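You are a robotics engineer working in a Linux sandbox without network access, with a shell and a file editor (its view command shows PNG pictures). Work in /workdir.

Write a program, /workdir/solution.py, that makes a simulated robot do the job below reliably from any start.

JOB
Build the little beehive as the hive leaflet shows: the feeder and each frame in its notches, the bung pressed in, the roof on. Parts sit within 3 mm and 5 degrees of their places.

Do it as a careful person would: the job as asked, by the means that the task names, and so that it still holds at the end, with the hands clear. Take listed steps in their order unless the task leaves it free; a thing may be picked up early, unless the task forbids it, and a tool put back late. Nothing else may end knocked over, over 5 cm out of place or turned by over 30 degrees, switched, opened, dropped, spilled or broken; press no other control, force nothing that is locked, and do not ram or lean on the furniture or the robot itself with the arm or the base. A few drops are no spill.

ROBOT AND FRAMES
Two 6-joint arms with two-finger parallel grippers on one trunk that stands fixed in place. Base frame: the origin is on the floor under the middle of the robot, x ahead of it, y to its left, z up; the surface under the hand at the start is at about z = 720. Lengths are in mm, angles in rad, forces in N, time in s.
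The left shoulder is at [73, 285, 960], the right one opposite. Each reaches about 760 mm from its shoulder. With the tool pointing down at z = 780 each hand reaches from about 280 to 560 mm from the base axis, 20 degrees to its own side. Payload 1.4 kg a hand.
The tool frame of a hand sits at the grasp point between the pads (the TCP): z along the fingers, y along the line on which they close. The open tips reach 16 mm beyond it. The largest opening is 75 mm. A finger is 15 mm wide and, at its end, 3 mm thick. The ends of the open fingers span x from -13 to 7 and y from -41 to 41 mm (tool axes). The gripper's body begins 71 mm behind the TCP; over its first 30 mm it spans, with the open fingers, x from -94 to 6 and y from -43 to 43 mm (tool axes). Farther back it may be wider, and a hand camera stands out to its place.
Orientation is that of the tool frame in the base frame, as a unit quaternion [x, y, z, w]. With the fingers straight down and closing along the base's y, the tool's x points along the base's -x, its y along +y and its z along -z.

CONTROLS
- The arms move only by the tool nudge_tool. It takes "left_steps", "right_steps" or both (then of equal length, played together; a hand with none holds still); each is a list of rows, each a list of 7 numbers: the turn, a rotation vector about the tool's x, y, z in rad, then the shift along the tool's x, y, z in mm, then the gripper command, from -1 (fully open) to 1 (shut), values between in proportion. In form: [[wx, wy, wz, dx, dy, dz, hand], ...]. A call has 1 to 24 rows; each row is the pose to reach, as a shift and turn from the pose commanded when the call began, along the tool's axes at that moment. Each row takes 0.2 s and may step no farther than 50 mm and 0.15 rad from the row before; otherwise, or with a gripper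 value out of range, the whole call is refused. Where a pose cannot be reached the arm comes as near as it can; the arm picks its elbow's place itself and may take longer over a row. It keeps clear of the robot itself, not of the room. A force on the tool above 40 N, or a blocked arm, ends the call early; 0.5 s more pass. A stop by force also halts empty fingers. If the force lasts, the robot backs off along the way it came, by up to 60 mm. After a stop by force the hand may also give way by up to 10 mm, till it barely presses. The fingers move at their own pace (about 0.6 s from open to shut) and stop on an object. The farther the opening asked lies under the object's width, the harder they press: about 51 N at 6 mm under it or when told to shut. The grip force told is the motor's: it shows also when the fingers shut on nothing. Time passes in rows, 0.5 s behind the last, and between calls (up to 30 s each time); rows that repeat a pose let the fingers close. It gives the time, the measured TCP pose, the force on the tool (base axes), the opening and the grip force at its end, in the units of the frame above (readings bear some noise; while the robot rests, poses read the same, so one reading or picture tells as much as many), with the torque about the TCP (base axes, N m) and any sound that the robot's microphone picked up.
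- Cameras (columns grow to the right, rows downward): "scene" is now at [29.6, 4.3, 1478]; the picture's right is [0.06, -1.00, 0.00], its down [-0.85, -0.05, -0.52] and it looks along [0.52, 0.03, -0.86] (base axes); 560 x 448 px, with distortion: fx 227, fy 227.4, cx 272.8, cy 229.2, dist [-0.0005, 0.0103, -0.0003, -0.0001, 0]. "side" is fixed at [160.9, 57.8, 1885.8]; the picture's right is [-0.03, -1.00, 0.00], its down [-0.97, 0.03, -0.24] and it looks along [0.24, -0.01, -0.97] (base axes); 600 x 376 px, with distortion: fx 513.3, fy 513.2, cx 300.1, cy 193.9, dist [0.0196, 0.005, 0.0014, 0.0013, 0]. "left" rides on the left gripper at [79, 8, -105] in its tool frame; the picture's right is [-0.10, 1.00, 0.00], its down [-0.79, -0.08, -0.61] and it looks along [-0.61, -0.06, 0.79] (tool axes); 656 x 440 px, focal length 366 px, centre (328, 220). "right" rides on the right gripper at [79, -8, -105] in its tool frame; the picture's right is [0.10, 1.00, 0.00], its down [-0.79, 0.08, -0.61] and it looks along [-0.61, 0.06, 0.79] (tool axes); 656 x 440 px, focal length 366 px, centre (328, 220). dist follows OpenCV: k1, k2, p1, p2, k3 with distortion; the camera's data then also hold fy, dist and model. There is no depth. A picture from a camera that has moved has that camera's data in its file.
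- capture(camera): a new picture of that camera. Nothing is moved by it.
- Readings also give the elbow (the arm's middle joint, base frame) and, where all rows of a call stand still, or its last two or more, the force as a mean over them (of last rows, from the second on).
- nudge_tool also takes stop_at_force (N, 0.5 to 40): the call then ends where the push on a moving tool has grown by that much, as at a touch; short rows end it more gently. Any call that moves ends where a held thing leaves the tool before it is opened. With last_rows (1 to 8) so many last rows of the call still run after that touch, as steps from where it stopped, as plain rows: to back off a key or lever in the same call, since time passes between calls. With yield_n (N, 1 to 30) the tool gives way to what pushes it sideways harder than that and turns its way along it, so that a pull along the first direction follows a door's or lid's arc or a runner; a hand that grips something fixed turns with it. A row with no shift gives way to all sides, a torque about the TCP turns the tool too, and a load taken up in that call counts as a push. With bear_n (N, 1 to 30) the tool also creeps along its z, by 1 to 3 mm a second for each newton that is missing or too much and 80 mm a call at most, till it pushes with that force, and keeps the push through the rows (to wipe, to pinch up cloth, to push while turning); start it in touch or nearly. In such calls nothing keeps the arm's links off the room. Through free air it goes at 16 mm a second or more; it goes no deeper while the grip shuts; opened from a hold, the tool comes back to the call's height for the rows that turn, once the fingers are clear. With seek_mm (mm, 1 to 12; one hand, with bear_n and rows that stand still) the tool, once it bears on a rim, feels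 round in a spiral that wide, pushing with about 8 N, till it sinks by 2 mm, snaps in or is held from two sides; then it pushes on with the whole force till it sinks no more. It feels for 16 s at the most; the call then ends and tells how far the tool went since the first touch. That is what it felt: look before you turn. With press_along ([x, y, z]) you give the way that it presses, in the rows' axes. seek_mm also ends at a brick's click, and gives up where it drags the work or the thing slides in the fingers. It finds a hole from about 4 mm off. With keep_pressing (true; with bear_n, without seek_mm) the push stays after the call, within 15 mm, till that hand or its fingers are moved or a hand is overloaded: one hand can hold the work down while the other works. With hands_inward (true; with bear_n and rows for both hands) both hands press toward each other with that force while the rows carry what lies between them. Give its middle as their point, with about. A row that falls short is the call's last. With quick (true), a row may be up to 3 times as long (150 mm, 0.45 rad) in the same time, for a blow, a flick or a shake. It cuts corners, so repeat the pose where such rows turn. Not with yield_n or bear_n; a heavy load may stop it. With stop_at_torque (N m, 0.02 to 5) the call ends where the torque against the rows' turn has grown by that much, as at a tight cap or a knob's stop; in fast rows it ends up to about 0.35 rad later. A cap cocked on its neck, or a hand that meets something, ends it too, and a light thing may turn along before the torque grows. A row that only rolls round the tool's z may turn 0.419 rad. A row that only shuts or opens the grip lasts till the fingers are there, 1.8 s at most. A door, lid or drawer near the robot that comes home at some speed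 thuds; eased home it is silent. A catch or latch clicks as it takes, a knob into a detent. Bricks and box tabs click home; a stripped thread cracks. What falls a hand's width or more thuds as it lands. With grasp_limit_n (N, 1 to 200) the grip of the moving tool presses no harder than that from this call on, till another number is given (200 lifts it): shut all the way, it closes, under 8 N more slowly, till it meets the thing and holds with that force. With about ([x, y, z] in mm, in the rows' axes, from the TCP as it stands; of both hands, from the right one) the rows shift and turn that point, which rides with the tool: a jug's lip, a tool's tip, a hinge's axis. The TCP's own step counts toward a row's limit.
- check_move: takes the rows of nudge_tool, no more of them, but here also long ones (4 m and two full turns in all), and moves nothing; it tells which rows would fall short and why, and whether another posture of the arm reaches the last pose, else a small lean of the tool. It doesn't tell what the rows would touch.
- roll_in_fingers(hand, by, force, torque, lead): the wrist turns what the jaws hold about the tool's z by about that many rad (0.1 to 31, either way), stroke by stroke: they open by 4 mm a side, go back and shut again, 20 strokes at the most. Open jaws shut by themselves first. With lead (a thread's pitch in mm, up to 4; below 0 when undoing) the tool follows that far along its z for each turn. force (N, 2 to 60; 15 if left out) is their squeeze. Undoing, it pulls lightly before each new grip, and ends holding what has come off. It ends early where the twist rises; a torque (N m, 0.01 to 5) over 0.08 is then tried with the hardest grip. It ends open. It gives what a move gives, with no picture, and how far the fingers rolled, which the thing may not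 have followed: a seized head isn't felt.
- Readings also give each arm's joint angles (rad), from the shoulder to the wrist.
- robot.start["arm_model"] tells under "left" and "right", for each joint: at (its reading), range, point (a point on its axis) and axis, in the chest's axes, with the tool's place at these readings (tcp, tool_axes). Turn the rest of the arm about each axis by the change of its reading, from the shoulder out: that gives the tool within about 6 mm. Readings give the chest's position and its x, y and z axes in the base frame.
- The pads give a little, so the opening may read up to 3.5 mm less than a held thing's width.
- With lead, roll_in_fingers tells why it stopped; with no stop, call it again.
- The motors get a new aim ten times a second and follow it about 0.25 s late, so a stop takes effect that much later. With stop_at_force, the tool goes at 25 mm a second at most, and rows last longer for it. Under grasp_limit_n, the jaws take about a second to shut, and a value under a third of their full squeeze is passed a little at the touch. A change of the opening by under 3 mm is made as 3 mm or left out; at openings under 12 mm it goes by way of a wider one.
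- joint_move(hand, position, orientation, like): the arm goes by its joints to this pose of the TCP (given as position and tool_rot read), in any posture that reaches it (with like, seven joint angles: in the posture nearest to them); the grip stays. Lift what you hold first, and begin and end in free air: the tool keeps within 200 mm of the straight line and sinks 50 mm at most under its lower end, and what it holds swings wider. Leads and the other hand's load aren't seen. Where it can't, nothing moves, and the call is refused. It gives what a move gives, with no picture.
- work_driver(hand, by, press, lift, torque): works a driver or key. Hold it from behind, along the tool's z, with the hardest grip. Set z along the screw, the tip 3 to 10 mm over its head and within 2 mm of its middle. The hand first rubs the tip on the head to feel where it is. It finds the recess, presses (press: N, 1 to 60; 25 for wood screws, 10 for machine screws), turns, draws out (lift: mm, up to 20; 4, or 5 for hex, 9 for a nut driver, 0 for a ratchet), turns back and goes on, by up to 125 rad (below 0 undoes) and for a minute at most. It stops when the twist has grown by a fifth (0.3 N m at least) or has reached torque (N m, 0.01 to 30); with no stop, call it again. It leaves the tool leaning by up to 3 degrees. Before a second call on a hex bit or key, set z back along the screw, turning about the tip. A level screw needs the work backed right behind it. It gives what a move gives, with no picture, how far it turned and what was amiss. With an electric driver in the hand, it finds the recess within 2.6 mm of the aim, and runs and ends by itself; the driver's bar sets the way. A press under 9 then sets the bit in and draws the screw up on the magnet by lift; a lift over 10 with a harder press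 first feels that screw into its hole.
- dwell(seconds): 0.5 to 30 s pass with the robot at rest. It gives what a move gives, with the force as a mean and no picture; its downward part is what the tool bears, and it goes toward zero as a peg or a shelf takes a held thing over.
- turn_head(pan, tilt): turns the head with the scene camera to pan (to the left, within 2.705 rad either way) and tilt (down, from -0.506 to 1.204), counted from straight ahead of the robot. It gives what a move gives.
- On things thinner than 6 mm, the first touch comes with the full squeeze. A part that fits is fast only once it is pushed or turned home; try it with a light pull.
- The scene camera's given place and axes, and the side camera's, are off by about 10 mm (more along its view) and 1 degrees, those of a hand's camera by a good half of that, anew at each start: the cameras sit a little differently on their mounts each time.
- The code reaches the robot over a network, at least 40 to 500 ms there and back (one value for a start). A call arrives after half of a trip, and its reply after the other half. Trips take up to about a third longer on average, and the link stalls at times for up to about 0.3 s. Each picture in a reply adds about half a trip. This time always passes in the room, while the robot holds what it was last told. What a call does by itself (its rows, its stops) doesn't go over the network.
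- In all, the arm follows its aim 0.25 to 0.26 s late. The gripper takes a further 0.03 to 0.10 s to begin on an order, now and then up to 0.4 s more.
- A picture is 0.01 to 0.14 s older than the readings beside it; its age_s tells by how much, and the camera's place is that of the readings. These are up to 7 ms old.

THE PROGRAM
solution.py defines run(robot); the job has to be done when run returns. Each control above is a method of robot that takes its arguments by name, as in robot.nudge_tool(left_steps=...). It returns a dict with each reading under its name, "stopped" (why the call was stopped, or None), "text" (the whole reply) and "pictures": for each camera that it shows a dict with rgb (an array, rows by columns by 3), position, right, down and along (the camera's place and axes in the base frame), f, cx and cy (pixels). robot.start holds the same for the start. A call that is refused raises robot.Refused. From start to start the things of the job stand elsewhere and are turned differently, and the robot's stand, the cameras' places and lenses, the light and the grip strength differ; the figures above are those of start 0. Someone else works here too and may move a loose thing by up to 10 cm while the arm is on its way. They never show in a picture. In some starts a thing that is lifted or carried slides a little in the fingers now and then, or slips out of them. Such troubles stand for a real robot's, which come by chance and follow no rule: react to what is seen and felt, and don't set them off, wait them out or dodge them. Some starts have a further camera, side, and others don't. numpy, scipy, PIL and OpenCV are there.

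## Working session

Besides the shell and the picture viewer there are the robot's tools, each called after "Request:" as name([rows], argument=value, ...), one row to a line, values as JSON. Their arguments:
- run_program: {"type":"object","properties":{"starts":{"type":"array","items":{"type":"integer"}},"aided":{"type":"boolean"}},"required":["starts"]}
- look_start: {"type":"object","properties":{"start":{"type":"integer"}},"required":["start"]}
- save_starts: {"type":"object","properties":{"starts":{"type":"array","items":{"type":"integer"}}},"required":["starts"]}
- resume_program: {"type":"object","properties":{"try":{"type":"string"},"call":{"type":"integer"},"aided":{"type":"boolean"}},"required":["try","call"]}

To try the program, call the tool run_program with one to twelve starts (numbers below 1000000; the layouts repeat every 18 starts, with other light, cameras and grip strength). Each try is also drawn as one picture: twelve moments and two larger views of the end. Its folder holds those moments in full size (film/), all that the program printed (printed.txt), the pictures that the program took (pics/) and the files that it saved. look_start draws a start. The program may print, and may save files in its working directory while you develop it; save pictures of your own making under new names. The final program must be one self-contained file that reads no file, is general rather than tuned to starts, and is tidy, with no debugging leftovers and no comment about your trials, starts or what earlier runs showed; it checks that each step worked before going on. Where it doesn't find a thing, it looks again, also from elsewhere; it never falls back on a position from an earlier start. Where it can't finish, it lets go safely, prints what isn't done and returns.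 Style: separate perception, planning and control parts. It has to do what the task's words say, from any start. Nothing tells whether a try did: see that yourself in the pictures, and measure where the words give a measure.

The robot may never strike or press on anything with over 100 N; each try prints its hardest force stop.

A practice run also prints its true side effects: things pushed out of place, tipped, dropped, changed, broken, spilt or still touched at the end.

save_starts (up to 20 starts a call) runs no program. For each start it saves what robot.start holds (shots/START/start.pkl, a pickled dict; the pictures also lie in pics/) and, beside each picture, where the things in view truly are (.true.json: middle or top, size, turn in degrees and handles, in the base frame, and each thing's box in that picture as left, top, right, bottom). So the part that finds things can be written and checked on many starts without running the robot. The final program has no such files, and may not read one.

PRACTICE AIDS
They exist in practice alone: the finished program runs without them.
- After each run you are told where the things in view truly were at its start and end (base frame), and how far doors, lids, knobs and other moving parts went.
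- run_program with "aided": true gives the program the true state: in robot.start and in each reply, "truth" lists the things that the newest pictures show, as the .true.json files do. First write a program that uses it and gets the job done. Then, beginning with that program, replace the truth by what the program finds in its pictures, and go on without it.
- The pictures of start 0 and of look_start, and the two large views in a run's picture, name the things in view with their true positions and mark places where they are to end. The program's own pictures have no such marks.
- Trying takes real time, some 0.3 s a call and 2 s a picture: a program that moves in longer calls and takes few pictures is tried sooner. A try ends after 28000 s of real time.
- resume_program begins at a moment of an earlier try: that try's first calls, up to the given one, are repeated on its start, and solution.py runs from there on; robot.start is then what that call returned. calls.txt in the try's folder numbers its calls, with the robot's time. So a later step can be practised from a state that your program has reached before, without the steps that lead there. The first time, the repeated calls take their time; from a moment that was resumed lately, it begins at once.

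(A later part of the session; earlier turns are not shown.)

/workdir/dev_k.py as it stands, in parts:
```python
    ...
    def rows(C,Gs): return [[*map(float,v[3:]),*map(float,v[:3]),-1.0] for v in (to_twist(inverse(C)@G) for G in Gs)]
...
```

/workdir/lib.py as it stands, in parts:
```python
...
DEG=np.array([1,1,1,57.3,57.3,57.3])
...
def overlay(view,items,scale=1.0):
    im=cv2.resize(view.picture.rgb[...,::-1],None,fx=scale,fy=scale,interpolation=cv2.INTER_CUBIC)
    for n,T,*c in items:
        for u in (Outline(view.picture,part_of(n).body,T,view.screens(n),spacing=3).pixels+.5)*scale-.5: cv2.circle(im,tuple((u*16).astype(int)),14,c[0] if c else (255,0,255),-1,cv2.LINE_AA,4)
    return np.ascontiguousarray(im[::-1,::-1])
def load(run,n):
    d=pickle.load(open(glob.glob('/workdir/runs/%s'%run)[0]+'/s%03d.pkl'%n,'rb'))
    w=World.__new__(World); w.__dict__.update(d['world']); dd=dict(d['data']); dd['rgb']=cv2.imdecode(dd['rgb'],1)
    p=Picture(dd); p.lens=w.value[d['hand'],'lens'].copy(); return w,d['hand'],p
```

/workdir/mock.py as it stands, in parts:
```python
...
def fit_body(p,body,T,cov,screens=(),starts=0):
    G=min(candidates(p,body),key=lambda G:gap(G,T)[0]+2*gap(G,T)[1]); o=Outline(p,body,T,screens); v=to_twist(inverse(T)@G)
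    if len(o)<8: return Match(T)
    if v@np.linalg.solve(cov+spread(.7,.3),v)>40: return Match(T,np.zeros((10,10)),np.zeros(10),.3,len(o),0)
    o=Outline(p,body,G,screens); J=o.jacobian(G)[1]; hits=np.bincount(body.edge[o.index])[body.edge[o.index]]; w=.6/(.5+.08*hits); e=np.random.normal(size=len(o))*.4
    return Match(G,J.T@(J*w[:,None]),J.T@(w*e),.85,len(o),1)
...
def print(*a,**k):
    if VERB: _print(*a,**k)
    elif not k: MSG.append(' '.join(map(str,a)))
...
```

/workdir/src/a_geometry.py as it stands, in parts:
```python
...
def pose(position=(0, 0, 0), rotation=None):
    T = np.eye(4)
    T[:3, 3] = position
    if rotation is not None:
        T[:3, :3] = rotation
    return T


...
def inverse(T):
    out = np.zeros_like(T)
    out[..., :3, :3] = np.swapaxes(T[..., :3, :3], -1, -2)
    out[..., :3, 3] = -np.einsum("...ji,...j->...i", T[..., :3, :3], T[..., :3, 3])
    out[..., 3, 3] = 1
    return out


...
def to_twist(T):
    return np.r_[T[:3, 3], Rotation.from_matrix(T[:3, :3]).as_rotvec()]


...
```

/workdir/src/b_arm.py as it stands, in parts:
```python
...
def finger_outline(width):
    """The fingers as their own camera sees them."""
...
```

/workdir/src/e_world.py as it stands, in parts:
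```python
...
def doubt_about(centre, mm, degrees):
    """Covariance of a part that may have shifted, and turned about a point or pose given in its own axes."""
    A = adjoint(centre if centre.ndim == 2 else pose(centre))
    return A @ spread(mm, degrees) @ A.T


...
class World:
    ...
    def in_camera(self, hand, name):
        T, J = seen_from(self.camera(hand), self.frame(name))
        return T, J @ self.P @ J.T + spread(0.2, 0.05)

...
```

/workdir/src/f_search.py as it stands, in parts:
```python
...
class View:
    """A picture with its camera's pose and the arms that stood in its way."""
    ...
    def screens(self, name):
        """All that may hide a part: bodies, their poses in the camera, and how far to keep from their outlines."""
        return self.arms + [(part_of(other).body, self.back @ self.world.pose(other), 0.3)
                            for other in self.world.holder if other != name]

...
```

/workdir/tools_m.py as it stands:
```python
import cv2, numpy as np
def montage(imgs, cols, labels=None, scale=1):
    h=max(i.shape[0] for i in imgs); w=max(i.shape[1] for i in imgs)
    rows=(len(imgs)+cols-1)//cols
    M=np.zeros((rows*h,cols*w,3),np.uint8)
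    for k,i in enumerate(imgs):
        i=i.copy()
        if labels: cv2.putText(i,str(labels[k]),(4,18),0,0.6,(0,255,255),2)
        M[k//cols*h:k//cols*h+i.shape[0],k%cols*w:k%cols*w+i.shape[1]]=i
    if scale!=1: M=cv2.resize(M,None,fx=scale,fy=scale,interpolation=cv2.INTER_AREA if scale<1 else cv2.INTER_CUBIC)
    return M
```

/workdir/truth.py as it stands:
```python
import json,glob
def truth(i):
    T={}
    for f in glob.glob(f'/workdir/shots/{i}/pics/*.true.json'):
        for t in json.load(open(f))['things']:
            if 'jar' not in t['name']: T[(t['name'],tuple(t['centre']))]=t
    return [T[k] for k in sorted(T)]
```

```bash
cd /workdir; ls runs | tail -20; ls runs/018_start11 runs/018_start11/pics runs/018_start11/film; cat runs/017_start11/log.txt | tail -60; cat show.py lib.py mock.py
```

```text
012_start0
012_start7
013_start0
013_start11
013_start13
013_start3
013_start7
013_start9
014_start1
014_start2
015_start0
016_start3
016_start5
017_start0
017_start11
017_start16
017_start3
017_start7
017_start9
018_start11
runs/018_start11:
calls.txt
film
film.png
pics
printed.txt
solution.py

runs/018_start11/film:
00_0s.png
01_6s.png
02_19s.png
03_26s.png
04_32s.png
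05_38s.png
06_51s.png
07_56s.png
08_61s.png
09_72s.png
10_80s.png
11_80s.png

runs/018_start11/pics:
062_right.json
062_right.png
063_scene.json
063_scene.png
064_side.json
064_side.png
  line_up [ 1.8 -1.9] call 27
shot 9 left call 29 t 50 real 198 cpu 10 mem 176
   see floor True 0.89 n52 [-0.4  0.  -0.1  0.   0.  -0. ]
   see box True 0.89 n366 [-0.1 -0.3 -0.3 -0.1  0.   0. ]
shot 10 right call 30 t 50 real 203 cpu 11 mem 176
   see floor True 0.70/0.70 n475 [-0.1 -0.3 -0.5 -0.2  0.1  0. ]
   see box True 0.82 n499 [ 0.   1.2  0.   0.3 -0.   0.1]
  line_up [ 0.3 -0.1] call 33
  feel True [1.2 2.6] [2.2, -2.8, -2.6] call 34
  bear -0.15 [401.4 -48.8 823.8] [4.6, -3.6, 0.5] call 35
shot 11 left call 36 t 57 real 236 cpu 12 mem 176
   see floor True 0.91 n32 [ 0.4 -1.2  0.2 -0.2 -0.1 -0.2]
   see box True 0.86 n362 [-0.1 -0.5 -0.1 -0.3  0.1  0. ]
shot 12 right call 37 t 57 real 242 cpu 12 mem 176
   see floor True 0.70/0.70 n451 [-0.1 -0.1  0.3  0.   0.   0.1]
   see box True 0.80 n447 [-0.4  0.2  0.   0.2  0.1 -0.1]
  misfit box [ 0.7 -0.1] sd [0.2 0.4 0.3 0.1 0.1 0.1] [-0.4  0.4 29.4]
  bear 0.0 [401.3 -46.5 823. ] [-4.1, 3.8, -2.5] call 38
  fingers left 42 41.8 0.0 [1.2, -0.8, 0.0]
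shot 13 left call 41 t 63 real 262 cpu 13 mem 176
   see floor True 0.93 n35 [ 1.  -0.3  0.4 -0.1 -0.1  0. ]
   see box True 0.88 n649 [-0.  -0.5  0.5 -0.4 -0.  -0. ]
shot 14 right call 42 t 63 real 266 cpu 13 mem 176
   see floor True 0.71 n453 [ 0.1 -0.1 -0.  -0.1  0.  -0. ]
   see box True 0.82 n585 [-0.6  0.1 -0.1  0.2 -0.  -0.1]
  misfit box [ 0.8 -0.1] sd [0.2 0.3 0.2 0.1 0.1 0.1] [-0.2  0.5 29.3]
PLAN slide ['r~ w66 t90 a0 @[ 3.  0. 28.]', 'l w18 t44 a0 @[-12.   0.  66.]']
  go left [ 193.6  502.5 1225.2] call 43
  go right [ 367.3 -481.8  816.5] call 45
shot 15 right call 46 t 76 real 305 cpu 16 mem 176
   see rack True 0.63 n280 [ 0.3 -2.9  0.9 -0.2  0.1  0.2]
   see slide True 0.90 n155 [ 1.   3.6  1.5  0.8 -0.1 -0.3]
  line_up [1.3 0.7] call 47
PRINT the right fingers met something on their way to the slide
  go right [ 297.8 -300.4 1238.6] call 50
PLAN slide ['r~ w66 t90 a0 @[ 3.  0. 28.]', 'l w18 t44 a0 @[-12.   0.  66.]']
  go right [ 368.8 -484.1  817.3] call 51
shot 16 right call 52 t 89 real 350 cpu 17 mem 176
   see rack True 0.65 n269 [-0.6 -0.   0.3  0.  -0.   0.3]
   see slide True 0.92 n154 [ 0.  -0.1  0.  -0.1 -0.1 -0. ]
  line_up [0.5 0.1] call 53
PRINT the right fingers met something on their way to the slide
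  go right [ 296.2 -302.1 1237.6] call 56
PLAN slide ['r~ w66 t90 a0 @[ 3.  0. 28.]', 'l w18 t44 a0 @[-12.   0.  66.]']
  go right [ 369.4 -484.   816.2] call 57
shot 17 right call 58 t 101 real 393 cpu 18 mem 176
   see rack True 0.68 n264 [-0.4 -0.2 -0.1 -0.1 -0.   0.2]
   see slide True 0.90 n155 [ 0.4 -0.  -0.5  0.1 -0.2  0.1]
  line_up [1.3 0.5] call 59
PRINT the right fingers met something on their way to the slide
  go right [ 297.8 -301.3 1237.8] call 62
PLAN slide ['r~ w66 t90 a0 @[ 3.  0. 28.]', 'l w18 t44 a0 @[-12.   0.  66.]']
  go right [ 370.6 -485.   817.8] call 63
shot 18 right call 64 t 113 real 442 cpu 20 mem 176
   see rack True 0.66 n261 [-0.3  0.1  0.2 -0.1  0.   0.2]
   see slide True 0.92 n156 [-0.4 -0.   0.1 -0.1  0.2 -0.1]
  line_up [1.3 0.2] call 65
PRINT the right fingers met something on their way to the slide
PRINT Not done: slide
  go right [ 296.9 -301.6 1238.9] call 68
# show.py out cols scale run n...   : pictures with the belief after them (next shot's world is not used) drawn in
from lib import *
out,cols,scale,run=sys.argv[1],int(sys.argv[2]),float(sys.argv[3]),sys.argv[4]; I=[];L=[]
for n in map(int,sys.argv[5:]):
    w,h,p=load(run,n); v=View(w,h,p)
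    I.append(overlay(v,[] if os.environ.get('RAW') else [(k,v.back@w.pose(k)) for k in w.holder],scale)); L.append('%d %s'%(n,h))
cv2.imwrite('v/'+out+'.png',montage(I,cols,L,1.0))
import sys,pickle,glob,os,time,json
for f in sorted(glob.glob('/workdir/src/*.py')): exec(compile(open(f).read(),f,'exec'))
from tools_m import montage
from truth import truth
np.set_printoptions(precision=2,suppress=True,linewidth=170)
DEG=np.array([1,1,1,57.3,57.3,57.3])
NAME={'hive floor':'floor','hive box':'box','entrance slide':'slide','syrup feeder':'feeder','comb frame':'frame','crown board':'crown','cork bung':'bung','hive roof':'roof','frame board':'rack'}
def overlay(view,items,scale=1.0):
    im=cv2.resize(view.picture.rgb[...,::-1],None,fx=scale,fy=scale,interpolation=cv2.INTER_CUBIC)
    for n,T,*c in items:
        for u in (Outline(view.picture,part_of(n).body,T,view.screens(n),spacing=3).pixels+.5)*scale-.5: cv2.circle(im,tuple((u*16).astype(int)),14,c[0] if c else (255,0,255),-1,cv2.LINE_AA,4)
    return np.ascontiguousarray(im[::-1,::-1])
def load(run,n):
    d=pickle.load(open(glob.glob('/workdir/runs/%s'%run)[0]+'/s%03d.pkl'%n,'rb'))
    w=World.__new__(World); w.__dict__.update(d['world']); dd=dict(d['data']); dd['rgb']=cv2.imdecode(dd['rgb'],1)
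    p=Picture(dd); p.lens=w.value[d['hand'],'lens'].copy(); return w,d['hand'],p
# offline logic test: kinematic robot, perception faked from the truth.  mock.py layout[,..] [parts..]
import sys,os,pickle,time,glob,traceback
for f in sorted(glob.glob('/workdir/src/*.py')): exec(compile(open(f).read(),f,'exec'))
np.set_printoptions(precision=1,suppress=True,linewidth=200)
TRUE=pickle.load(open('/workdir/v/truth18.pkl','rb')); VERB=os.environ.get('V')
def say(*a):
    if VERB: print('   ',*a,flush=True)
class Mock:
    class Refused(Exception): pass
    def __init__(s,i):
        s.rng=r=np.random.default_rng(i); s.P={k:v.copy() for k,v in TRUE[i%18].items() if k!='stock'}; s.t=0; s.calls=0
        for n in s.P:   # rest on whatever is below
            if n in('slide','roof','crown','feeder','bung','box') and not (n=='feeder' and s.P[n][2,3]>803):
                low=apply(s.P[n],part_of(n).body.corners)[:,2].min(); s.P[n][2,3]+=max(0,720-low)
        s.off={h:r.normal(size=6)*np.radians([1,1,1.2,1.8,1.8,1.8]) for h in SIDE}; s.base={h:shoulder(h)@from_twist(r.normal(size=6)*[4,4,3,.006,.006,.006]) for h in SIDE}
        s.mount={h:CAMERA_MOUNT[h]@from_twist(r.normal(size=6)*[3,3,3,.008,.008,.008]) for h in SIDE}
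        s.told={'left':shift(274,13,984)@DOWN,'right':shift(286,-270,1022)@DOWN}; s.cmd=dict(s.told); s.w={h:75.0 for h in SIDE}; s.hold={}; s.hits={}
        s.start=s.reply(None)
    def links(s,h,told=None):
        q=joint_angles(shoulder(h),s.told[h] if told is None else told)
        return link_poses(s.base[h],q+s.off[h]+FLEX*gravity_torques(link_poses(shoulder(h),q),*(s.world.load[h] if hasattr(s,'world') else ())))
    def reply(s,stopped):
        r=dict(t=s.t,stopped=stopped,text='',pictures={})
        for h in SIDE: r.update({h+'_position':s.told[h][:3,3].copy(),h+'_tool_rot':Rotation.from_matrix(s.told[h][:3,:3]).as_quat(),h+'_width':s.w[h],h+'_force':[0,0,0],h+'_grasp_force':50.0*(h in s.hold)})
        return r
    def extent(s,h,T):
        back,front=-9,5; pts=np.array([(x,y,z) for x,z in ((0,13),(0,8),(-8,6),(3,4),(-8,0)) for y in np.arange(-s.w[h]/2-.01,s.w[h]/2+.2,.2)]); best=None
        for n,P in s.P.items():
            if n in('rack','floor'): continue
            loc=apply(inverse(P)@T,pts); ins=np.min([so.depth(loc) for so in part_of(n).body.solids],0)<0
            if ins.any() and (best is None or ins.sum()>best[0]): best=(ins.sum(),n,pts[ins,1].min(),pts[ins,1].max())
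        return best
    def nudge_tool(s,left_steps=None,right_steps=None,**o):
        s.calls+=1; h='left' if left_steps else 'right'; rows=left_steps or right_steps; C=s.cmd[h]; last=pose(); stopped=None
        assert 1<=len(rows)<=24
        for v in rows:
            D=from_twist(np.r_[v[3:6],v[:3]]); mm,deg=gap(last,D); assert mm<=50 and deg<=8.59,(mm,deg); last=D; s.t+=.2
            q=joint_angles(shoulder(h),C@D); qc=np.clip(q,JOINT_LOW,JOINT_HIGH); T=link_poses(shoulder(h),qc)[-1]; s.cmd[h]=T
            if gap(T,C@D)[0]>8: s.hits['limit '+h]=round(max(s.hits.get('limit '+h,0),gap(T,C@D)[0]))
            qe=qc; ld=s.world.load[h]
            for _ in range(4 if ld else 0): LL=link_poses(shoulder(h),qe); qe=qc+(gravity_torques(LL,*ld)-gravity_torques(LL))/STIFFNESS
            T=link_poses(shoulder(h),qe+s.rng.normal(size=6)*.0007-np.clip(qe-joint_angles(shoulder(h),s.told[h]),-FRICTION,FRICTION))[-1]
            L=s.links(h,T); held=s.hold.get(h,(None,))[0]; both=held and s.hold.get(OTHER[h],(None,))[0]==held
            if held and not both:
                P=L[-1]@s.hold[h][1]; pts=apply(P,part_of(held).skin); old=apply(s.P[held],part_of(held).skin)
                seat=SEATS.get(held); floor=719.5
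                if seat:
                    S=s.P[seat.base]@seat.place; e=apply(P,part_of(held).body.middle)-apply(S,part_of(held).body.middle)
                    if np.hypot(*e[:2])<6: floor=apply(S,part_of(held).skin)[:,2].min()-.3
                if pts[:,2].min()<floor and pts[:,2].min()<old[:,2].min():
                    k=np.clip((old[:,2].min()-floor)/(old[:,2].min()-pts[:,2].min()),0,1); T=blend(s.told[h],T,k); L=s.links(h,T); P=L[-1]@s.hold[h][1]; stopped='touch' if o else None
                s.P[held]=P
                for n,Q in s.P.items():
                    if n!=held and not(held=='roof' and n not in('floor','rack')) and not(held=='bung' and n=='crown'):
                        d=distances(pts,[(part_of(n).body,Q)],5.0).min()
                        if d<-3.1: s.hits[f'{held}>{n}']=round(min(s.hits.get(f'{held}>{n}',0),d),1)
            s.told[h]=T
            balls=arm_balls(round(s.w[h])); pts=np.einsum('nij,nj->ni',L[balls[:,0].astype(int)][:,:3,:3],balls[:,1:4])+L[balls[:,0].astype(int)][:,:3,3]
            Lo=s.links(OTHER[h])
            for n,B in [(n,[(part_of(n).body,Q)]) for n,Q in s.P.items() if n!=held]+[('table',[(TABLE_TOP,pose())]),('around',[(SURROUNDINGS,s.P['floor'])]),('arm',[(gripper_body(round(s.w[OTHER[h]])),Lo[-1])]+[(b,Lo[k]) for k,b in LINK_BODIES])]:
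                d=(distances(pts,B,balls[:,4]+5)-balls[:,4]).min()
                if d<-1 and n!='bung': s.hits[f'{h[0]}>{n}']=round(min(s.hits.get(f'{h[0]}>{n}',0),d),1); say('HIT',h,n,d,'call',s.calls,[f.name for f in traceback.extract_stack()[2:-3]])
            want=(1-v[6])*37.5
            if want>s.w[h]+1:
                s.hold.pop(h,None); s.w[h]=want
            elif h not in s.hold and want<s.w[h]-1:
                e=s.extent(h,L[-1])
                if e and want<e[3]-e[2]:
                    G=inverse(L[-1])@s.P[e[1]]; k=np.argmax(np.abs(G[1,:3])); ax=G[:3,k]*np.sign(G[1,k])
                    if e[1]!='bung': G=from_twist(np.r_[0,0,0,np.cross(ax,Y)])@G
                    G=shift(y=-(e[2]+e[3])/2)@G; s.hold[h]=(e[1],G); s.P[e[1]]=L[-1]@G; s.w[h]=75.; e2=s.extent(h,L[-1]); s.w[h]=e2[3]-e2[2] if e2 and e2[1]==e[1] else e[3]-e[2]
                else: s.w[h]=want
            if stopped: break
        s.t+=.7
        return s.reply(stopped)
    def capture(s,camera):
        s.calls+=1; C=s.told[camera]@CAMERA_MOUNT[camera]
        return dict(pictures={camera:dict(rgb=np.zeros((440,656,3),np.uint8),f=366,cx=328,cy=220,position=C[:3,3],right=C[:3,0],down=C[:3,1],along=C[:3,2],
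            true=(inverse(s.links(camera)[-1]@s.mount[camera]),{k:v.copy() for k,v in s.P.items()},inverse(s.mount[camera])))})
_init=Picture.__init__
def init(s,d): _init(s,d); s.true=d['true']
Picture.__init__=init
def candidates(p,body):
    back,P,tool=p.true
    return [back@T@A for n,T in {**P,'stock':P['rack']}.items() if part_of(n).body is body for A in part_of(n).alike] or [tool]
def fit_body(p,body,T,cov,screens=(),starts=0):
    G=min(candidates(p,body),key=lambda G:gap(G,T)[0]+2*gap(G,T)[1]); o=Outline(p,body,T,screens); v=to_twist(inverse(T)@G)
    if len(o)<8: return Match(T)
    if v@np.linalg.solve(cov+spread(.7,.3),v)>40: return Match(T,np.zeros((10,10)),np.zeros(10),.3,len(o),0)
    o=Outline(p,body,G,screens); J=o.jacobian(G)[1]; hits=np.bincount(body.edge[o.index])[body.edge[o.index]]; w=.6/(.5+.08*hits); e=np.random.normal(size=len(o))*.4
    return Match(G,J.T@(J*w[:,None]),J.T@(w*e),.85,len(o),1)
def search(views,name,rests,low,high,guesses=(),fits=6):
    out=[]; part=part_of(name)
    for n in views[-1].picture.true[1]:
        if part_of(n) is not part_of('rack' if name=='stock' else name): continue
        best=max(views,key=lambda v:len(Outline(v.picture,part.body,v.picture.true[0]@v.picture.true[1][n],v.arms))); G=best.picture.true[0]@views[-1].picture.true[1][n]
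        m=fit_body(best.picture,part.body,G,spread(1,1),best.arms); T=best.camera@G
        if m.count>25 and (np.array(low)-90<T[:2,3]).all() and (T[:2,3]<np.array(high)+90).all() and not is_taken(views[0].world,name,T):
            x=Sighting(name,T,doubt_about(part.body.middle,1.5,1)); x.hits,x.count,x.match=.85*m.count,m.count,m; out.append(x)
    return out
_plan=plan_legs
def plan_legs(w,n,*a,**k):
    t=time.time(); L=_plan(w,n,*a,**k); txt=L and ' '.join('%s%s(w%d t%d%s)'%(l.hand[0],'~'*l.end.in_air,l.grasp.width,tilt_of(l.end.T@l.grasp.T@DOWN),' a%d'%l.grasp.askew if l.grasp.askew else '') for l in L)
    say('PLAN',n,txt,'%.1fs'%(time.time()-t)); PL.setdefault(n,txt); return L
_bi=Builder.__init__
def bi(s,r): _bi(s,r); r.world=s.world
Builder.__init__=bi
_print=print; MSG=[]
def print(*a,**k):
    if VERB: _print(*a,**k)
    elif not k: MSG.append(' '.join(map(str,a)))
if os.environ.get('PRE'): exec(open(os.environ['PRE']).read())
if __name__=='__main__':
    if sys.argv[2:]:
        for k in list(SEATS):
            if k not in sys.argv[2:]: del SEATS[k]
    for i in map(int,sys.argv[1].split(',')):
        PL={}; MSG.clear(); np.random.seed(i); m=Mock(i); t=time.time()
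        try: run(m)
        except Exception: _print(traceback.format_exc())
        bad={n:round(float(e)) for n,se in SEATS.items() if (e:=offset_of(n,m.P[n],m.P[se.base]@se.place))>3}
        _print(f'== {i} sim {m.t:.0f} cpu {time.time()-t:.0f} calls {m.calls} bad {bad} hits',{k:float(v) for k,v in m.hits.items()},'\n   ',{k:v for k,v in PL.items() if v is None or ') ' in v or ' a' in v or os.environ.get('ALL')},'\n   ',list(dict.fromkeys(MSG)),flush=True)
```

View /workdir/runs/018_start11/pics/062_right.png

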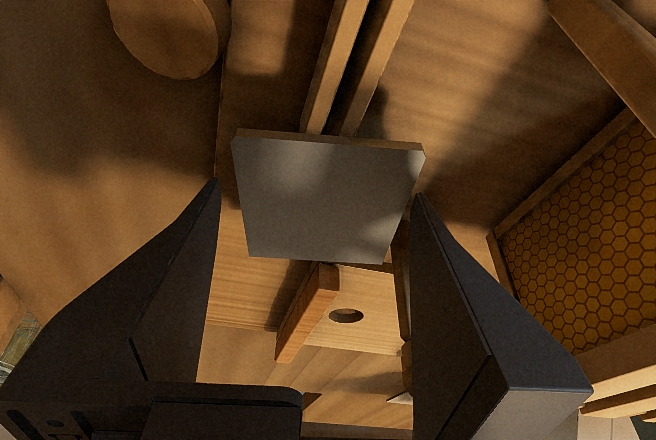

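```bash
cd /workdir; export OMP_NUM_THREADS=1 OPENBLAS_NUM_THREADS=1; python show.py a 1 2 017_start11 18; grep -n "^4[4-9] \|^5[0-9] " runs/017_start11/trace.txt
```

```text
30:44 r 6 t74.0 [ 414.  -350.5  931.5] lead [ 0.1 -1.8  0.7] [ 0.3  0.  -0.7] F [-1.8  0.2 -0.5] w 75.1 0.0 
31:45 r 7 t76.1 [ 367.4 -478.8  814.6] lead [-1.  -0.9 -1.3] [ 0.   0.4 -0.5] F [-1.8  1.1  0.7] w 75.1 0.0 
32:47 r 2 t78.0 [ 378.1 -483.1  786.8] lead [ 0.   0.1 -1.8] [-0.3  0.2  0.1] F [-1.7  0.1 -0.3] w 75.1 0.0 
33:48 r 5 t79.7 [ 381.5 -482.5  771. ] lead [  0.1   1.6 -10.7] [ 0.1  0.7 -0.2] F [-6.3 -0.7  6.7] w 74.8 0.3 
34:49 r 4 t81.1 [ 368.9 -483.2  824.2] lead [ 0.4 -1.9  3. ] [-0.3 -0.2  0.1] F [-0.1  0.1 -1.8] w 75.1 0.2 
35:50 r 14 t84.7 [ 301.2 -293.4 1234.3] lead [-1.1 -0.4  0.7] [ 0.1  0.  -0.3] F [-0.9 -1.7  0. ] w 75.1 0.1 
36:51 r 14 t88.6 [ 370.3 -483.6  817.3] lead [-1.4 -0.  -3.8] [0.2 0.2 0.3] F [ 0.2 -0.2  0.5] w 75.1 0.0 
37:53 r 2 t90.4 [ 376.8 -482.7  786.1] lead [-0.7  1.3 -3.2] [ 0.2  0.3 -0.2] F [-0.4  0.1  1. ] w 75.1 0.1 
38:54 r 5 t92.1 [ 381.2 -482.1  771. ] lead [  1.    1.2 -11.2] [ 0.1  0.2 -0.2] F [-5.7  0.8  8. ] w 75.1 0.1 
39:55 r 4 t93.6 [ 370.2 -483.3  823.5] lead [-0.8 -1.5  2.9] [-0.1 -0.5  0. ] F [ 1.4 -0.4 -0.7] w 75.1 0.1 
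40:56 r 14 t97.1 [ 299.6 -294.9 1233.4] lead [-1.2  0.4  1.5] [ 0.   0.  -0.2] F [ 0.7 -0.9 -1.7] w 75.1 0.0 
41:57 r 14 t101.0 [ 370.7 -483.6  816.2] lead [-1.9  0.3 -2.3] [ 0.3  0.3 -0. ] F [-2.1  1.4  1.7] w 75.1 0.0 
42:59 r 2 t102.8 [ 377.7 -483.6  787. ] lead [-1.6  1.8 -2.6] [0.1 0.5 0.1] F [-0.9  0.   0.7] w 75.1 0.0 
```

View /workdir/v/a.png

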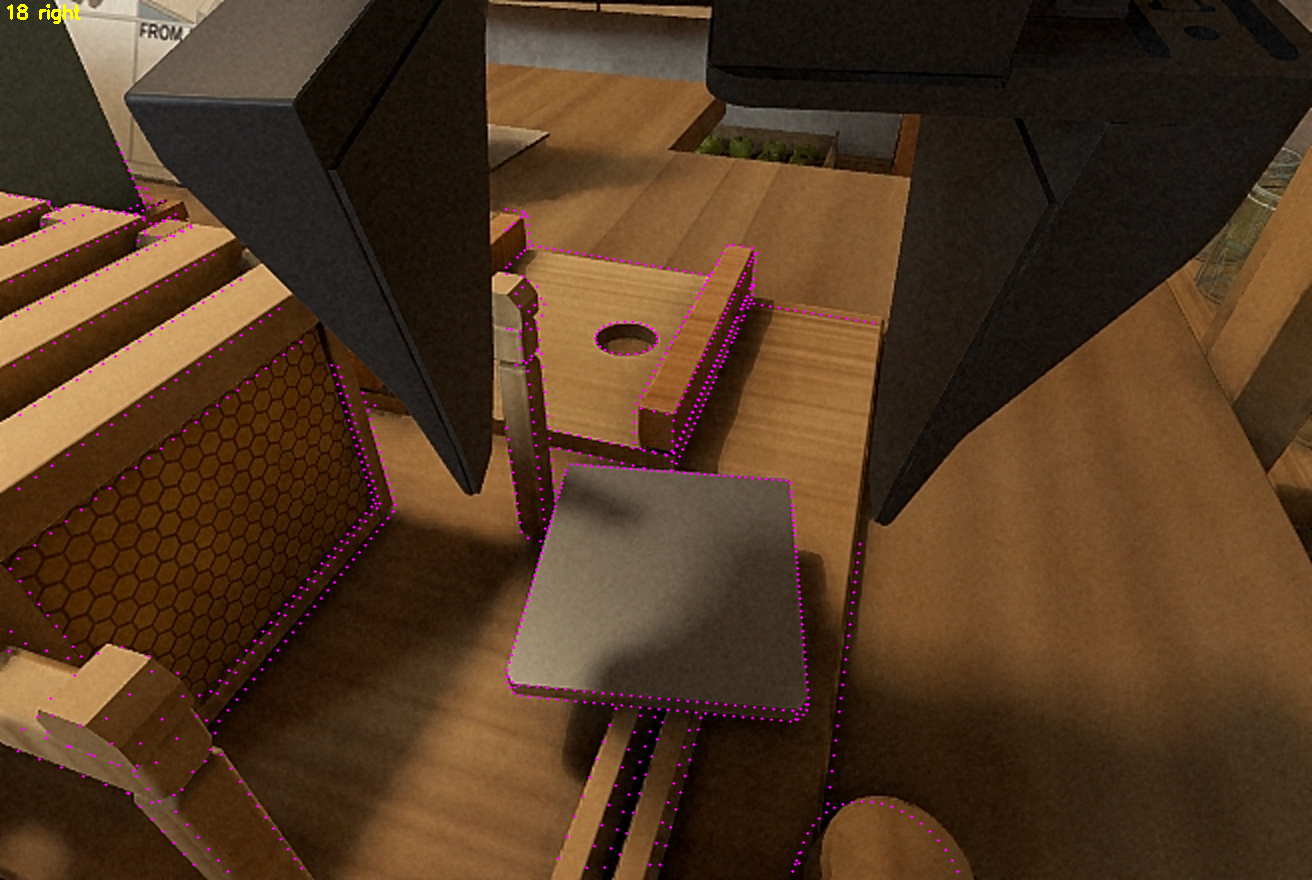

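```bash
cd /workdir; cat runs/017_start0/log.txt | cut -c1-170; grep -h -i "heard" runs/*/log.txt | cut -c1-200 | head
```

```text
LAYOUT 0 ['box', 'slide']
  go left [ 304.5  300.8 1232.6] call 1
  go right [ 306.6 -302.1 1236.4] call 2
  go right [360.6  -2.7 976.9] call 3
shot 1 right call 4 t 8 real 30 cpu 2 mem 118
  search floor 0.60:103(467,20,739|0/0) 0.57:80(509,21,739|-179/0) 0.55:66(513,45,738|179/0)
   spot floor True
  go right [ 301.5 -194.3  993.6] call 5
shot 2 right call 6 t 13 real 46 cpu 4 mem 175
   see rack False 0.56 n776 [17.3  3.4 -5.6 -0.9  0.6 -0.5]
   see floor False 0.61 n549 [ 0.1 -2.   7.1 -0.1 -0.3  0.2]
  go right [ 280.4 -415.6 1229.1] call 7
  go left [358.9 141.4 963.4] call 8
shot 3 left call 9 t 20 real 65 cpu 5 mem 175
  search floor 0.77:225(503,32,739|0/0) 0.77:208(551,29,739|178/0) 0.66:143(543,31,739|179/0)
   spot floor True
  go left [284.3 386.4 994.1] call 10
shot 4 left call 11 t 26 real 87 cpu 7 mem 177
   see box True 0.88 n934 [-17.4  23.6  -4.8   3.3  -0.1  -0.6]
PLAN box ['l w13 t0 a0 @[-60.   0.  68.]']
  go left [334.9 400.8 856.3] call 13
shot 5 left call 14 t 34 real 110 cpu 8 mem 177
   see floor True 0.78 n212 [ 0.9  0.3 -0.3  0.9 -0.9 -0.5]
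   see box True 0.88 n638 [-1.8 -2.6  2.8 -0.2 -0.6  0.1]
  line_up [0.6 1.4] call 15
  line_up [ 0.4 -1.9] call 18
  fingers left 0 13.7 50.5 [0.9, 0.3, 1.0]
shot 6 left call 21 t 43 real 152 cpu 8 mem 177
   see box True 0.85 n299 [ 0.3  1.2  0.3 -0.  -0.1  0.1]
PLAN box ['l w13 t0 a0 @[-60.  -1.  65.]']
  go left [456.7  44.1 855.8] call 23
  go right [332.8 -61.4 891.4] call 24
shot 7 left call 25 t 53 real 203 cpu 9 mem 177
   see floor True 0.75 n132 [ 0.6 -0.9  7.  -0.4 -0.4 -0.1]
   see box True 0.86 n297 [-0.  -0.  -0.2  0.   0.1 -0. ]
shot 8 right call 26 t 53 real 208 cpu 10 mem 177
   see floor True 0.48/0.64 n487 [15.5 11.1 -5.7 -0.   0.6 -1.3]
   see box False 0.41 n463 [ 1.  -2.8  0.4  0.4  1.  -0.2]
  line_up [ 2.6 -0.1] call 27
shot 9 left call 29 t 57 real 227 cpu 11 mem 177
   see floor True 0.31/0.76 n170 [-12.2  -7.   -0.5   0.2  -0.1   1.7]
   see box True 0.84 n296 [ 0.2 -0.4  0.1 -0.3 -0.1 -0. ]
shot 10 right call 30 t 57 real 233 cpu 11 mem 177
   see floor True 0.66/0.67 n493 [ 9.9  6.5  0.1  0.2 -0.1 -1. ]
   see box False 0.55 n482 [ 2.8  1.6  0.5  0.3  0.  -0.3]
  line_up [1.3 0.6] call 32
  feel True [3.  2.5] [-0.2, -1.5, -2.5] call 33
  bear -0.15 [453.1  49.3 823.8] [1.9, -1.1, 3.3] call 34
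shot 11 left call 35 t 64 real 265 cpu 12 mem 177
   see floor True 0.85 n53 [-2.9 -2.6 -3.3 -0.2  0.4 -0.3]
   see box True 0.84 n299 [ 0.5 -0.3  0.5 -0.3 -0.5 -0. ]
shot 12 right call 36 t 64 real 271 cpu 13 mem 177
   see floor True 0.66/0.67 n501 [ 0.6 -0.7 -0.1 -0.  -0.  -0.5]
   see box True 0.58 n431 [ 1.2  0.7 -1.7  0.2  0.2 -0.2]
  misfit box [1.  5.2] sd [0.3 0.3 0.3 0.1 0.1 0.1] [ 0.6  0.8 33.5]
shot 13 left call 38 t 66 real 286 cpu 13 mem 177
   see floor True 0.83 n52 [-1.6  0.8 -0.5  0.1  0.1 -0. ]
   see box True 0.86 n297 [-0.6 -0.1 -0.4 -0.   0.4 -0. ]
shot 14 right call 39 t 66 real 291 cpu 14 mem 177
   see floor True 0.66/0.66 n508 [-0.1 -0.5  0.2 -0.1  0.  -0.3]
   see box True 0.59 n479 [ 2.2  0.3  1.2  0.3  0.1 -0.3]
  line_up [1.1 0.7] call 39
  feel True [1.3 4.3] [6.4, -6.4, -2.2] call 40
  bear -0.15 [455.5  49.4 827. ] [6.5, -6.6, 0.9] call 41
shot 15 left call 42 t 71 real 310 cpu 14 mem 177
   see floor True 0.84 n54 [ 0.6 -2.4 -0.3 -0.3 -0.1  0. ]
   see box True 0.83 n299 [ 0.1 -0.2  0.  -0.1 -0.2  0. ]
shot 16 right call 43 t 71 real 318 cpu 15 mem 177
   see floor True 0.68/0.69 n502 [-0.1 -0.4  0.1 -0.   0.  -0.1]
   see box True 0.57 n448 [ 0.2  0.3 -1.8  0.1  0.3 -0.1]
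  misfit box [0.3 3.1] sd [0.3 0.3 0.3 0.1 0.1 0.1] [ 0.1 -0.3 32.8]
shot 17 left call 45 t 74 real 333 cpu 16 mem 177
   see floor True 0.84 n51 [ 0.1  0.1 -0.2  0.  -0.   0. ]
   see box True 0.85 n295 [-0.3 -0.1 -0.3 -0.1  0.2  0. ]
shot 18 right call 46 t 74 real 339 cpu 16 mem 177
   see floor True 0.69/0.69 n502 [-0.3 -0.1  0.3  0.  -0.  -0. ]
   see box True 0.57 n468 [ 0.5  0.5 -0.8 -0.   0.3  0. ]
  line_up [ 1.6 -0.8] call 50
  feel True [2.  2.2] [-8.6, 5.2, -2.9] call 51
  bear -0.15 [455.8  50.1 826.2] [0.2, -2.0, 1.7] call 52
shot 19 left call 53 t 82 real 382 cpu 17 mem 177
   see floor True 0.83 n55 [ 1.5 -0.8  0.5 -0.1 -0.3  0. ]
   see box True 0.82 n296 [ 0.1 -0.1  0.4 -0.1 -0.2 -0. ]
shot 20 right call 54 t 82 real 387 cpu 17 mem 177
   see floor True 0.67/0.67 n502 [-0.1 -0.4  0.2 -0.  -0.  -0.1]
   see box True 0.57 n444 [ 0.6  0.5 -1.4  0.3  0.4 -0.2]
  misfit box [0.6 2.1] sd [0.3 0.3 0.2 0.1 0.1 0.1] [ 0.4  0.2 31.6]
  bear 0.0 [455.   51.8 825.1] [-1.3, 1.3, -1.0] call 55
  fingers left 42 41.7 0.0 [-1.8, 0.2, 0.1]
shot 21 left call 58 t 88 real 411 cpu 18 mem 177
   see floor True 0.91 n85 [ 0.1  0.2 -0.3  0.   0.   0.1]
   see box True 0.83 n679 [ 1.9 -1.7  0.7 -0.2 -1.7  0.1]
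shot 22 right call 59 t 88 real 417 cpu 19 mem 177
   see floor True 0.68/0.68 n501 [-0.3 -0.1  0.  -0.   0.1 -0.1]
   see box True 0.56/0.70 n562 [ 0.   1.4 -4.5  0.5  2.7 -0.2]
  misfit box [ 2.9 -0.4] sd [0.5 0.4 0.2 0.1 0.1 0.1] [ 1.2  1.7 27.2]
PLAN box ['l w13 t11 a0 @[-60.   0.  69.]']
  go left [462.   63.8 881.4] call 61
shot 23 left call 62 t 92 real 433 cpu 19 mem 177
   see box True 0.55/0.89 n681 [-0.8 -4.   5.3 -0.7 -3.2  0.1]
PLAN box ['l w13 t11 a0 @[-60.   0.  69.]']
  go left [452.3  61.8 879.9] call 63
shot 24 left call 64 t 94 real 442 cpu 20 mem 177
   see box True 0.85 n580 [ 0.1  0.3  0.6  0.  -0.1  0. ]
  line_up [ 1.7 -2.1] call 65
  line_up [ 1.6 -0.1] call 70
  fingers left 0 13.7 51.4 [-0.2, 1.1, 0.5]
shot 25 left call 73 t 105 real 486 cpu 21 mem 177
   see box True 0.87 n332 [ 0.   0.9 -0.8  0.2  0.1 -0.1]
PLAN box ['l w13 t12 a0 @[-60.  -0.  69.]']
  go left [455.6  49.4 860.4] call 74
  go right [330.6 -63.5 888.2] call 75
shot 26 left call 76 t 108 real 502 cpu 22 mem 177
   see floor True 0.85 n203 [ 1.9  1.6  1.7 -0.1 -0.4  0.1]
   see box True 0.87 n333 [ 0.  0. -0.  0. -0. -0.]
shot 27 right call 77 t 108 real 508 cpu 22 mem 177
   see floor True 0.66/0.65 n542 [ 0.9 -2.2 -0.3 -0.1 -0.  -0.1]
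   see box True 0.66 n470 [ 3.1 -0.1  1.   0.1  0.1 -0.2]
  line_up [ 2.4 -1.2] call 78
shot 28 left call 80 t 111 real 525 cpu 23 mem 177
   see floor True 0.72 n76 [ 0.1 -0.8  0.7 -0.1 -0.1 -0.1]
   see box True 0.87 n333 [-0.3  0.  -0.2 -0.1  0.  -0. ]
shot 29 right call 81 t 111 real 531 cpu 23 mem 177
   see floor True 0.66/0.66 n506 [-0.3  0.3 -0.3  0.   0.  -0. ]
   see box True 0.57 n541 [ 1.5  1.   0.3  0.1  0.4 -0.2]
  line_up [1.3 1.1] call 84
  feel True [1.  3.3] [3.3, -2.9, -4.2] call 85
  bear -0.15 [451.7  50.2 828. ] [4.6, -3.3, 1.9] call 86
shot 30 left call 87 t 119 real 574 cpu 24 mem 177
   see floor True 0.82 n35 [ 0.4 -0.7  0.3 -0.1 -0.1 -0. ]
   see box True 0.86 n333 [ 0.3 -0.2  0.1  0.  -0.4  0. ]
shot 31 right call 88 t 119 real 581 cpu 25 mem 177
   see floor True 0.69/0.69 n477 [-0.2  0.2 -0.4  0.   0.1  0. ]
   see box True 0.58 n501 [ 0.9  1.6 -1.2  0.1  0.6 -0.1]
  misfit box [0.3 0.6] sd [0.3 0.3 0.2 0.1 0.1 0.1] [-0.1 -0.3 30.5]
  bear 0.0 [451.6  52.8 826.6] [-3.5, 2.5, -2.3] call 89
  fingers left 42 41.7 0.0 [-1.4, 1.1, -0.3]
shot 32 left call 92 t 125 real 609 cpu 25 mem 177
   see floor True 0.88 n68 [ 0.8  0.2  0.3 -0.  -0.1  0.1]
   see box True 0.84 n576 [ 0.7 -0.7  1.7 -0.3 -1.   0.3]
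shot 33 right call 93 t 125 real 614 cpu 26 mem 177
   see floor True 0.69/0.69 n497 [-0.2 -0.2 -0.   0.   0.  -0.1]
   see box True 0.56/0.70 n587 [ 0.5  1.  -3.9  0.5  2.5 -0.2]
  misfit box [ 2.  -0.6] sd [0.4 0.3 0.2 0.1 0.1 0.1] [ 0.7  0.6 27.1]
PLAN slide ['r~ w66 t52 a0 @[ 3.  0. 38.]', 'l w18 t73 a0 @[-11.   0.  66.]']
  go left [ 192.6  506.4 1222. ] call 94
  go right [ 559.9 -433.4  800.2] call 95
shot 34 right call 96 t 138 real 657 cpu 30 mem 177
   see slide True 0.75 n166 [-14.3  17.6   5.8   0.2   0.9  -0.1]
  line_up [2.1 0. ] call 100
  line_up [1.2 0.7] call 103
  fingers right 0 64.7 51.3 [2.4, 0.7, 1.2]
shot 35 right call 106 t 150 real 700 cpu 30 mem 177
   see slide True 0.72 n151 [-1.  -0.1 -0.7 -0.2 -0.6  0.7]
PLAN slide ['r~ w66 t53 a0 @[ 5. -0. 38.]', 'l w18 t73 a0 @[-11.   0.  66.]']
  go right [ 407.9  -17.9 1037.2] call 108
shot 36 right call 109 t 157 real 732 cpu 32 mem 177
   see slide True 0.69/0.85 n162 [-20.1   0.3  -2.1   0.2  14.3  -0. ]
  go left [ 347.7   40.  1084. ] call 110
shot 37 left call 111 t 162 real 755 cpu 32 mem 177
   see rack True 0.64 n328 [-7.8 -2.   3.7 -0.3 -1.4 -0.8]
   see slide False 0.24/0.28/0.37 n155 [-4.1  2.8 22.4  0.8 -1.9 -0. ]
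PRINT the slide is not seen in the other hand
  go left [ 191.5  506.6 1223.4] call 112
  fingers right 0 64.7 51.0 [1.8, -0.5, 1.0]
PLAN slide ['r~ w66 t42 a0 @[15. -0. 45.]', 'l w18 t73 a0 @[-11.   0.  66.]']
  go right [ 408.5  -26.2 1043.4] call 114
shot 38 right call 115 t 171 real 789 cpu 33 mem 177
   see slide True 0.86 n162 [ 0.   0.1 -0.5  0.1 -0.  -0. ]
  go left [ 351.8   45.9 1067.4] call 116
shot 39 left call 117 t 176 real 810 cpu 34 mem 177
   see slide False 0.21/0.28/0.38 n147 [ 3.7  5.5 26.4  0.6 -4.1  0.3]
PRINT the slide is not seen in the other hand
  go left [ 195.5  510.2 1220.9] call 118
  fingers right 0 64.7 51.6 [1.3, 0.0, 0.0]
PLAN slide ['r~ w66 t42 a0 @[15. -0. 46.]', 'l w18 t73 a0 @[-11.   0.  66.]']
  go right [ 406.2  -26.9 1042.7] call 120
shot 40 right call 121 t 184 real 845 cpu 35 mem 177
   see slide True 0.86 n162 [-0.   0.   0.2  0.  -0.  -0. ]
  go left [ 350.7   42.  1068.3] call 122
shot 41 left call 123 t 189 real 867 cpu 35 mem 177
   see slide False 0.25/0.29/0.33 n201 [-23.4   5.4  17.6   0.2  17.1   0.1]
PRINT the slide is not seen in the other hand
  go left [ 196.4  507.9 1222.8] call 124
  fingers right 0 64.7 50.6 [1.4, 0.2, 0.3]
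PLAN slide ['r~ w66 t42 a0 @[15. -0. 46.]', 'l w18 t73 a0 @[-11.   0.  66.]']
  go right [ 406.5  -26.8 1043.2] call 126
shot 42 right call 127 t 198 real 901 cpu 37 mem 177
   see slide True 0.85 n162 [-0.   0.   0.1  0.1  0.   0. ]
  go left [ 351.2   45.2 1069.7] call 128
shot 43 left call 129 t 203 real 923 cpu 37 mem 177
   see slide False 0.32/0.30/0.36 n169 [-0.8  5.3  5.5 -0.1 -0.7  0.5]
PRINT the slide is not seen in the other hand
PRINT Not done: slide
  go left [ 195.4  507.1 1220.8] call 130
  go right [ 261.4 -293.7 1132.1] call 131
  NOTE 95  ['heard: snap'] [-0.5, 0.5, -0.4] [1.4, 0.4, 18.8]
  NOTE 93  ['heard: snap'] [-1.1, 0.2, 0.7] [1.5, 1.9, 24.2]
```

```bash
cd /workdir; export OMP_NUM_THREADS=1 OPENBLAS_NUM_THREADS=1; python show.py a 2 1.2 017_start0 1 2 20 33 36 37
```

```text
(no output)
```

View /workdir/v/a.png

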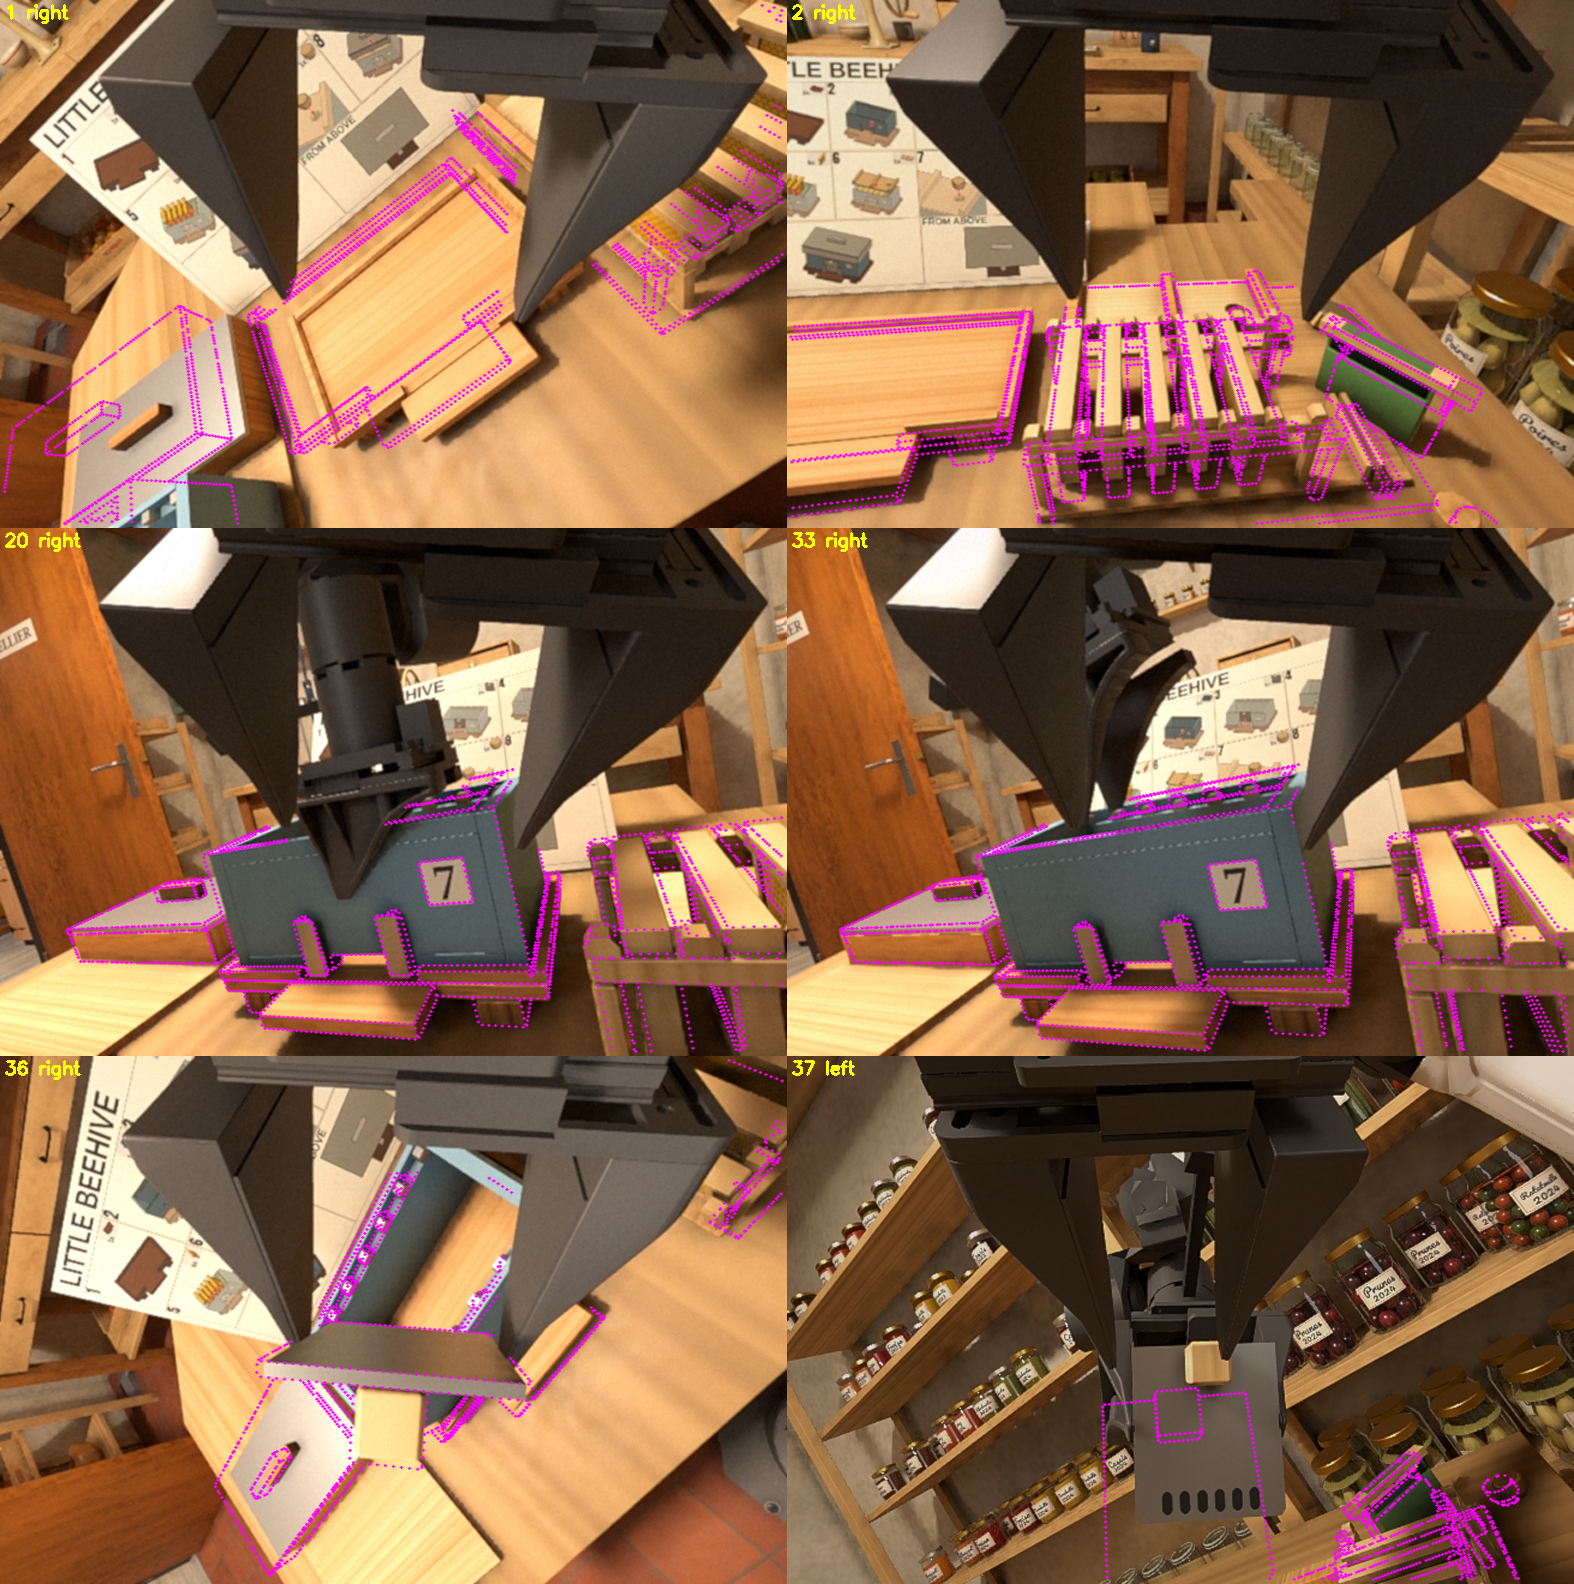

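```bash
cd /workdir; export OMP_NUM_THREADS=1 OPENBLAS_NUM_THREADS=1; cat > t1.py <<'E'
from lib import *
w,h,p=load('017_start0',33); v=View(w,h,p)
T,C=w.in_camera(h,'box'); print(np.sqrt(np.diag(C))*DEG, v.eye, w.pose('box')[:3,3])
b=PARTS['box'].body
m1=fit_body(p,b,T,C,v.screens('box')); m2=fit_body(p,b,T,C+doubt_about(b.middle,4,4),v.screens('box'),starts=300)
print(m1.score,m2.score,to_twist(inverse(T)@m2.T)*DEG)
I=[overlay(v,it,3.0)[560:1300,420:1500] for it in ([],[('box',m1.T)],[('box',m2.T)])]
cv2.imwrite('v/a.png',np.vstack([i[:640] for i in I]))
for k in ('offset','flex','lens'): print(k,w.value['right',k]*(57.3 if k=='offset' else 1000 if k=='flex' else 1))
print(to_twist(inverse(CAMERA_MOUNT['right'])@w.value['right','mount'])*DEG, np.sqrt(np.diag(w.P[w.rows['right','mount'],w.rows['right','mount']]))*DEG)
w,h,p=load('017_start0',1)
m=fit_body(p,finger_outline(round(w.width[h],1)),*w.in_camera(h,h),starts=300); print('fingers',m.score,m.count,to_twist(inverse(w.in_camera(h,h)[0])@m.T)*DEG)
E
python t1.py
```

```text
[0.81 0.71 1.07 0.13 0.18 0.14] [ 204.56 -115.4   909.39] [512.22  50.12 750.99]
0.5589087069004213 0.7087873637630503 [ 0.44  0.75 -3.96  0.43  2.49 -0.25]
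offset [  0.55   1.12   5.78 -10.32   2.16  -1.91]
flex [ 0.    1.59  1.53  9.66 17.64  6.91]
lens [ 0.    5.58 -0.12  0.  ]
[ 2.44 -0.55 -4.87 -0.31  1.13 -0.64] [0.79 0.44 0.38 0.2  0.3  0.14]
fingers 0.8497919153154397 198 [-2.61 -2.96  3.29 -0.31  0.25  0.61]
```

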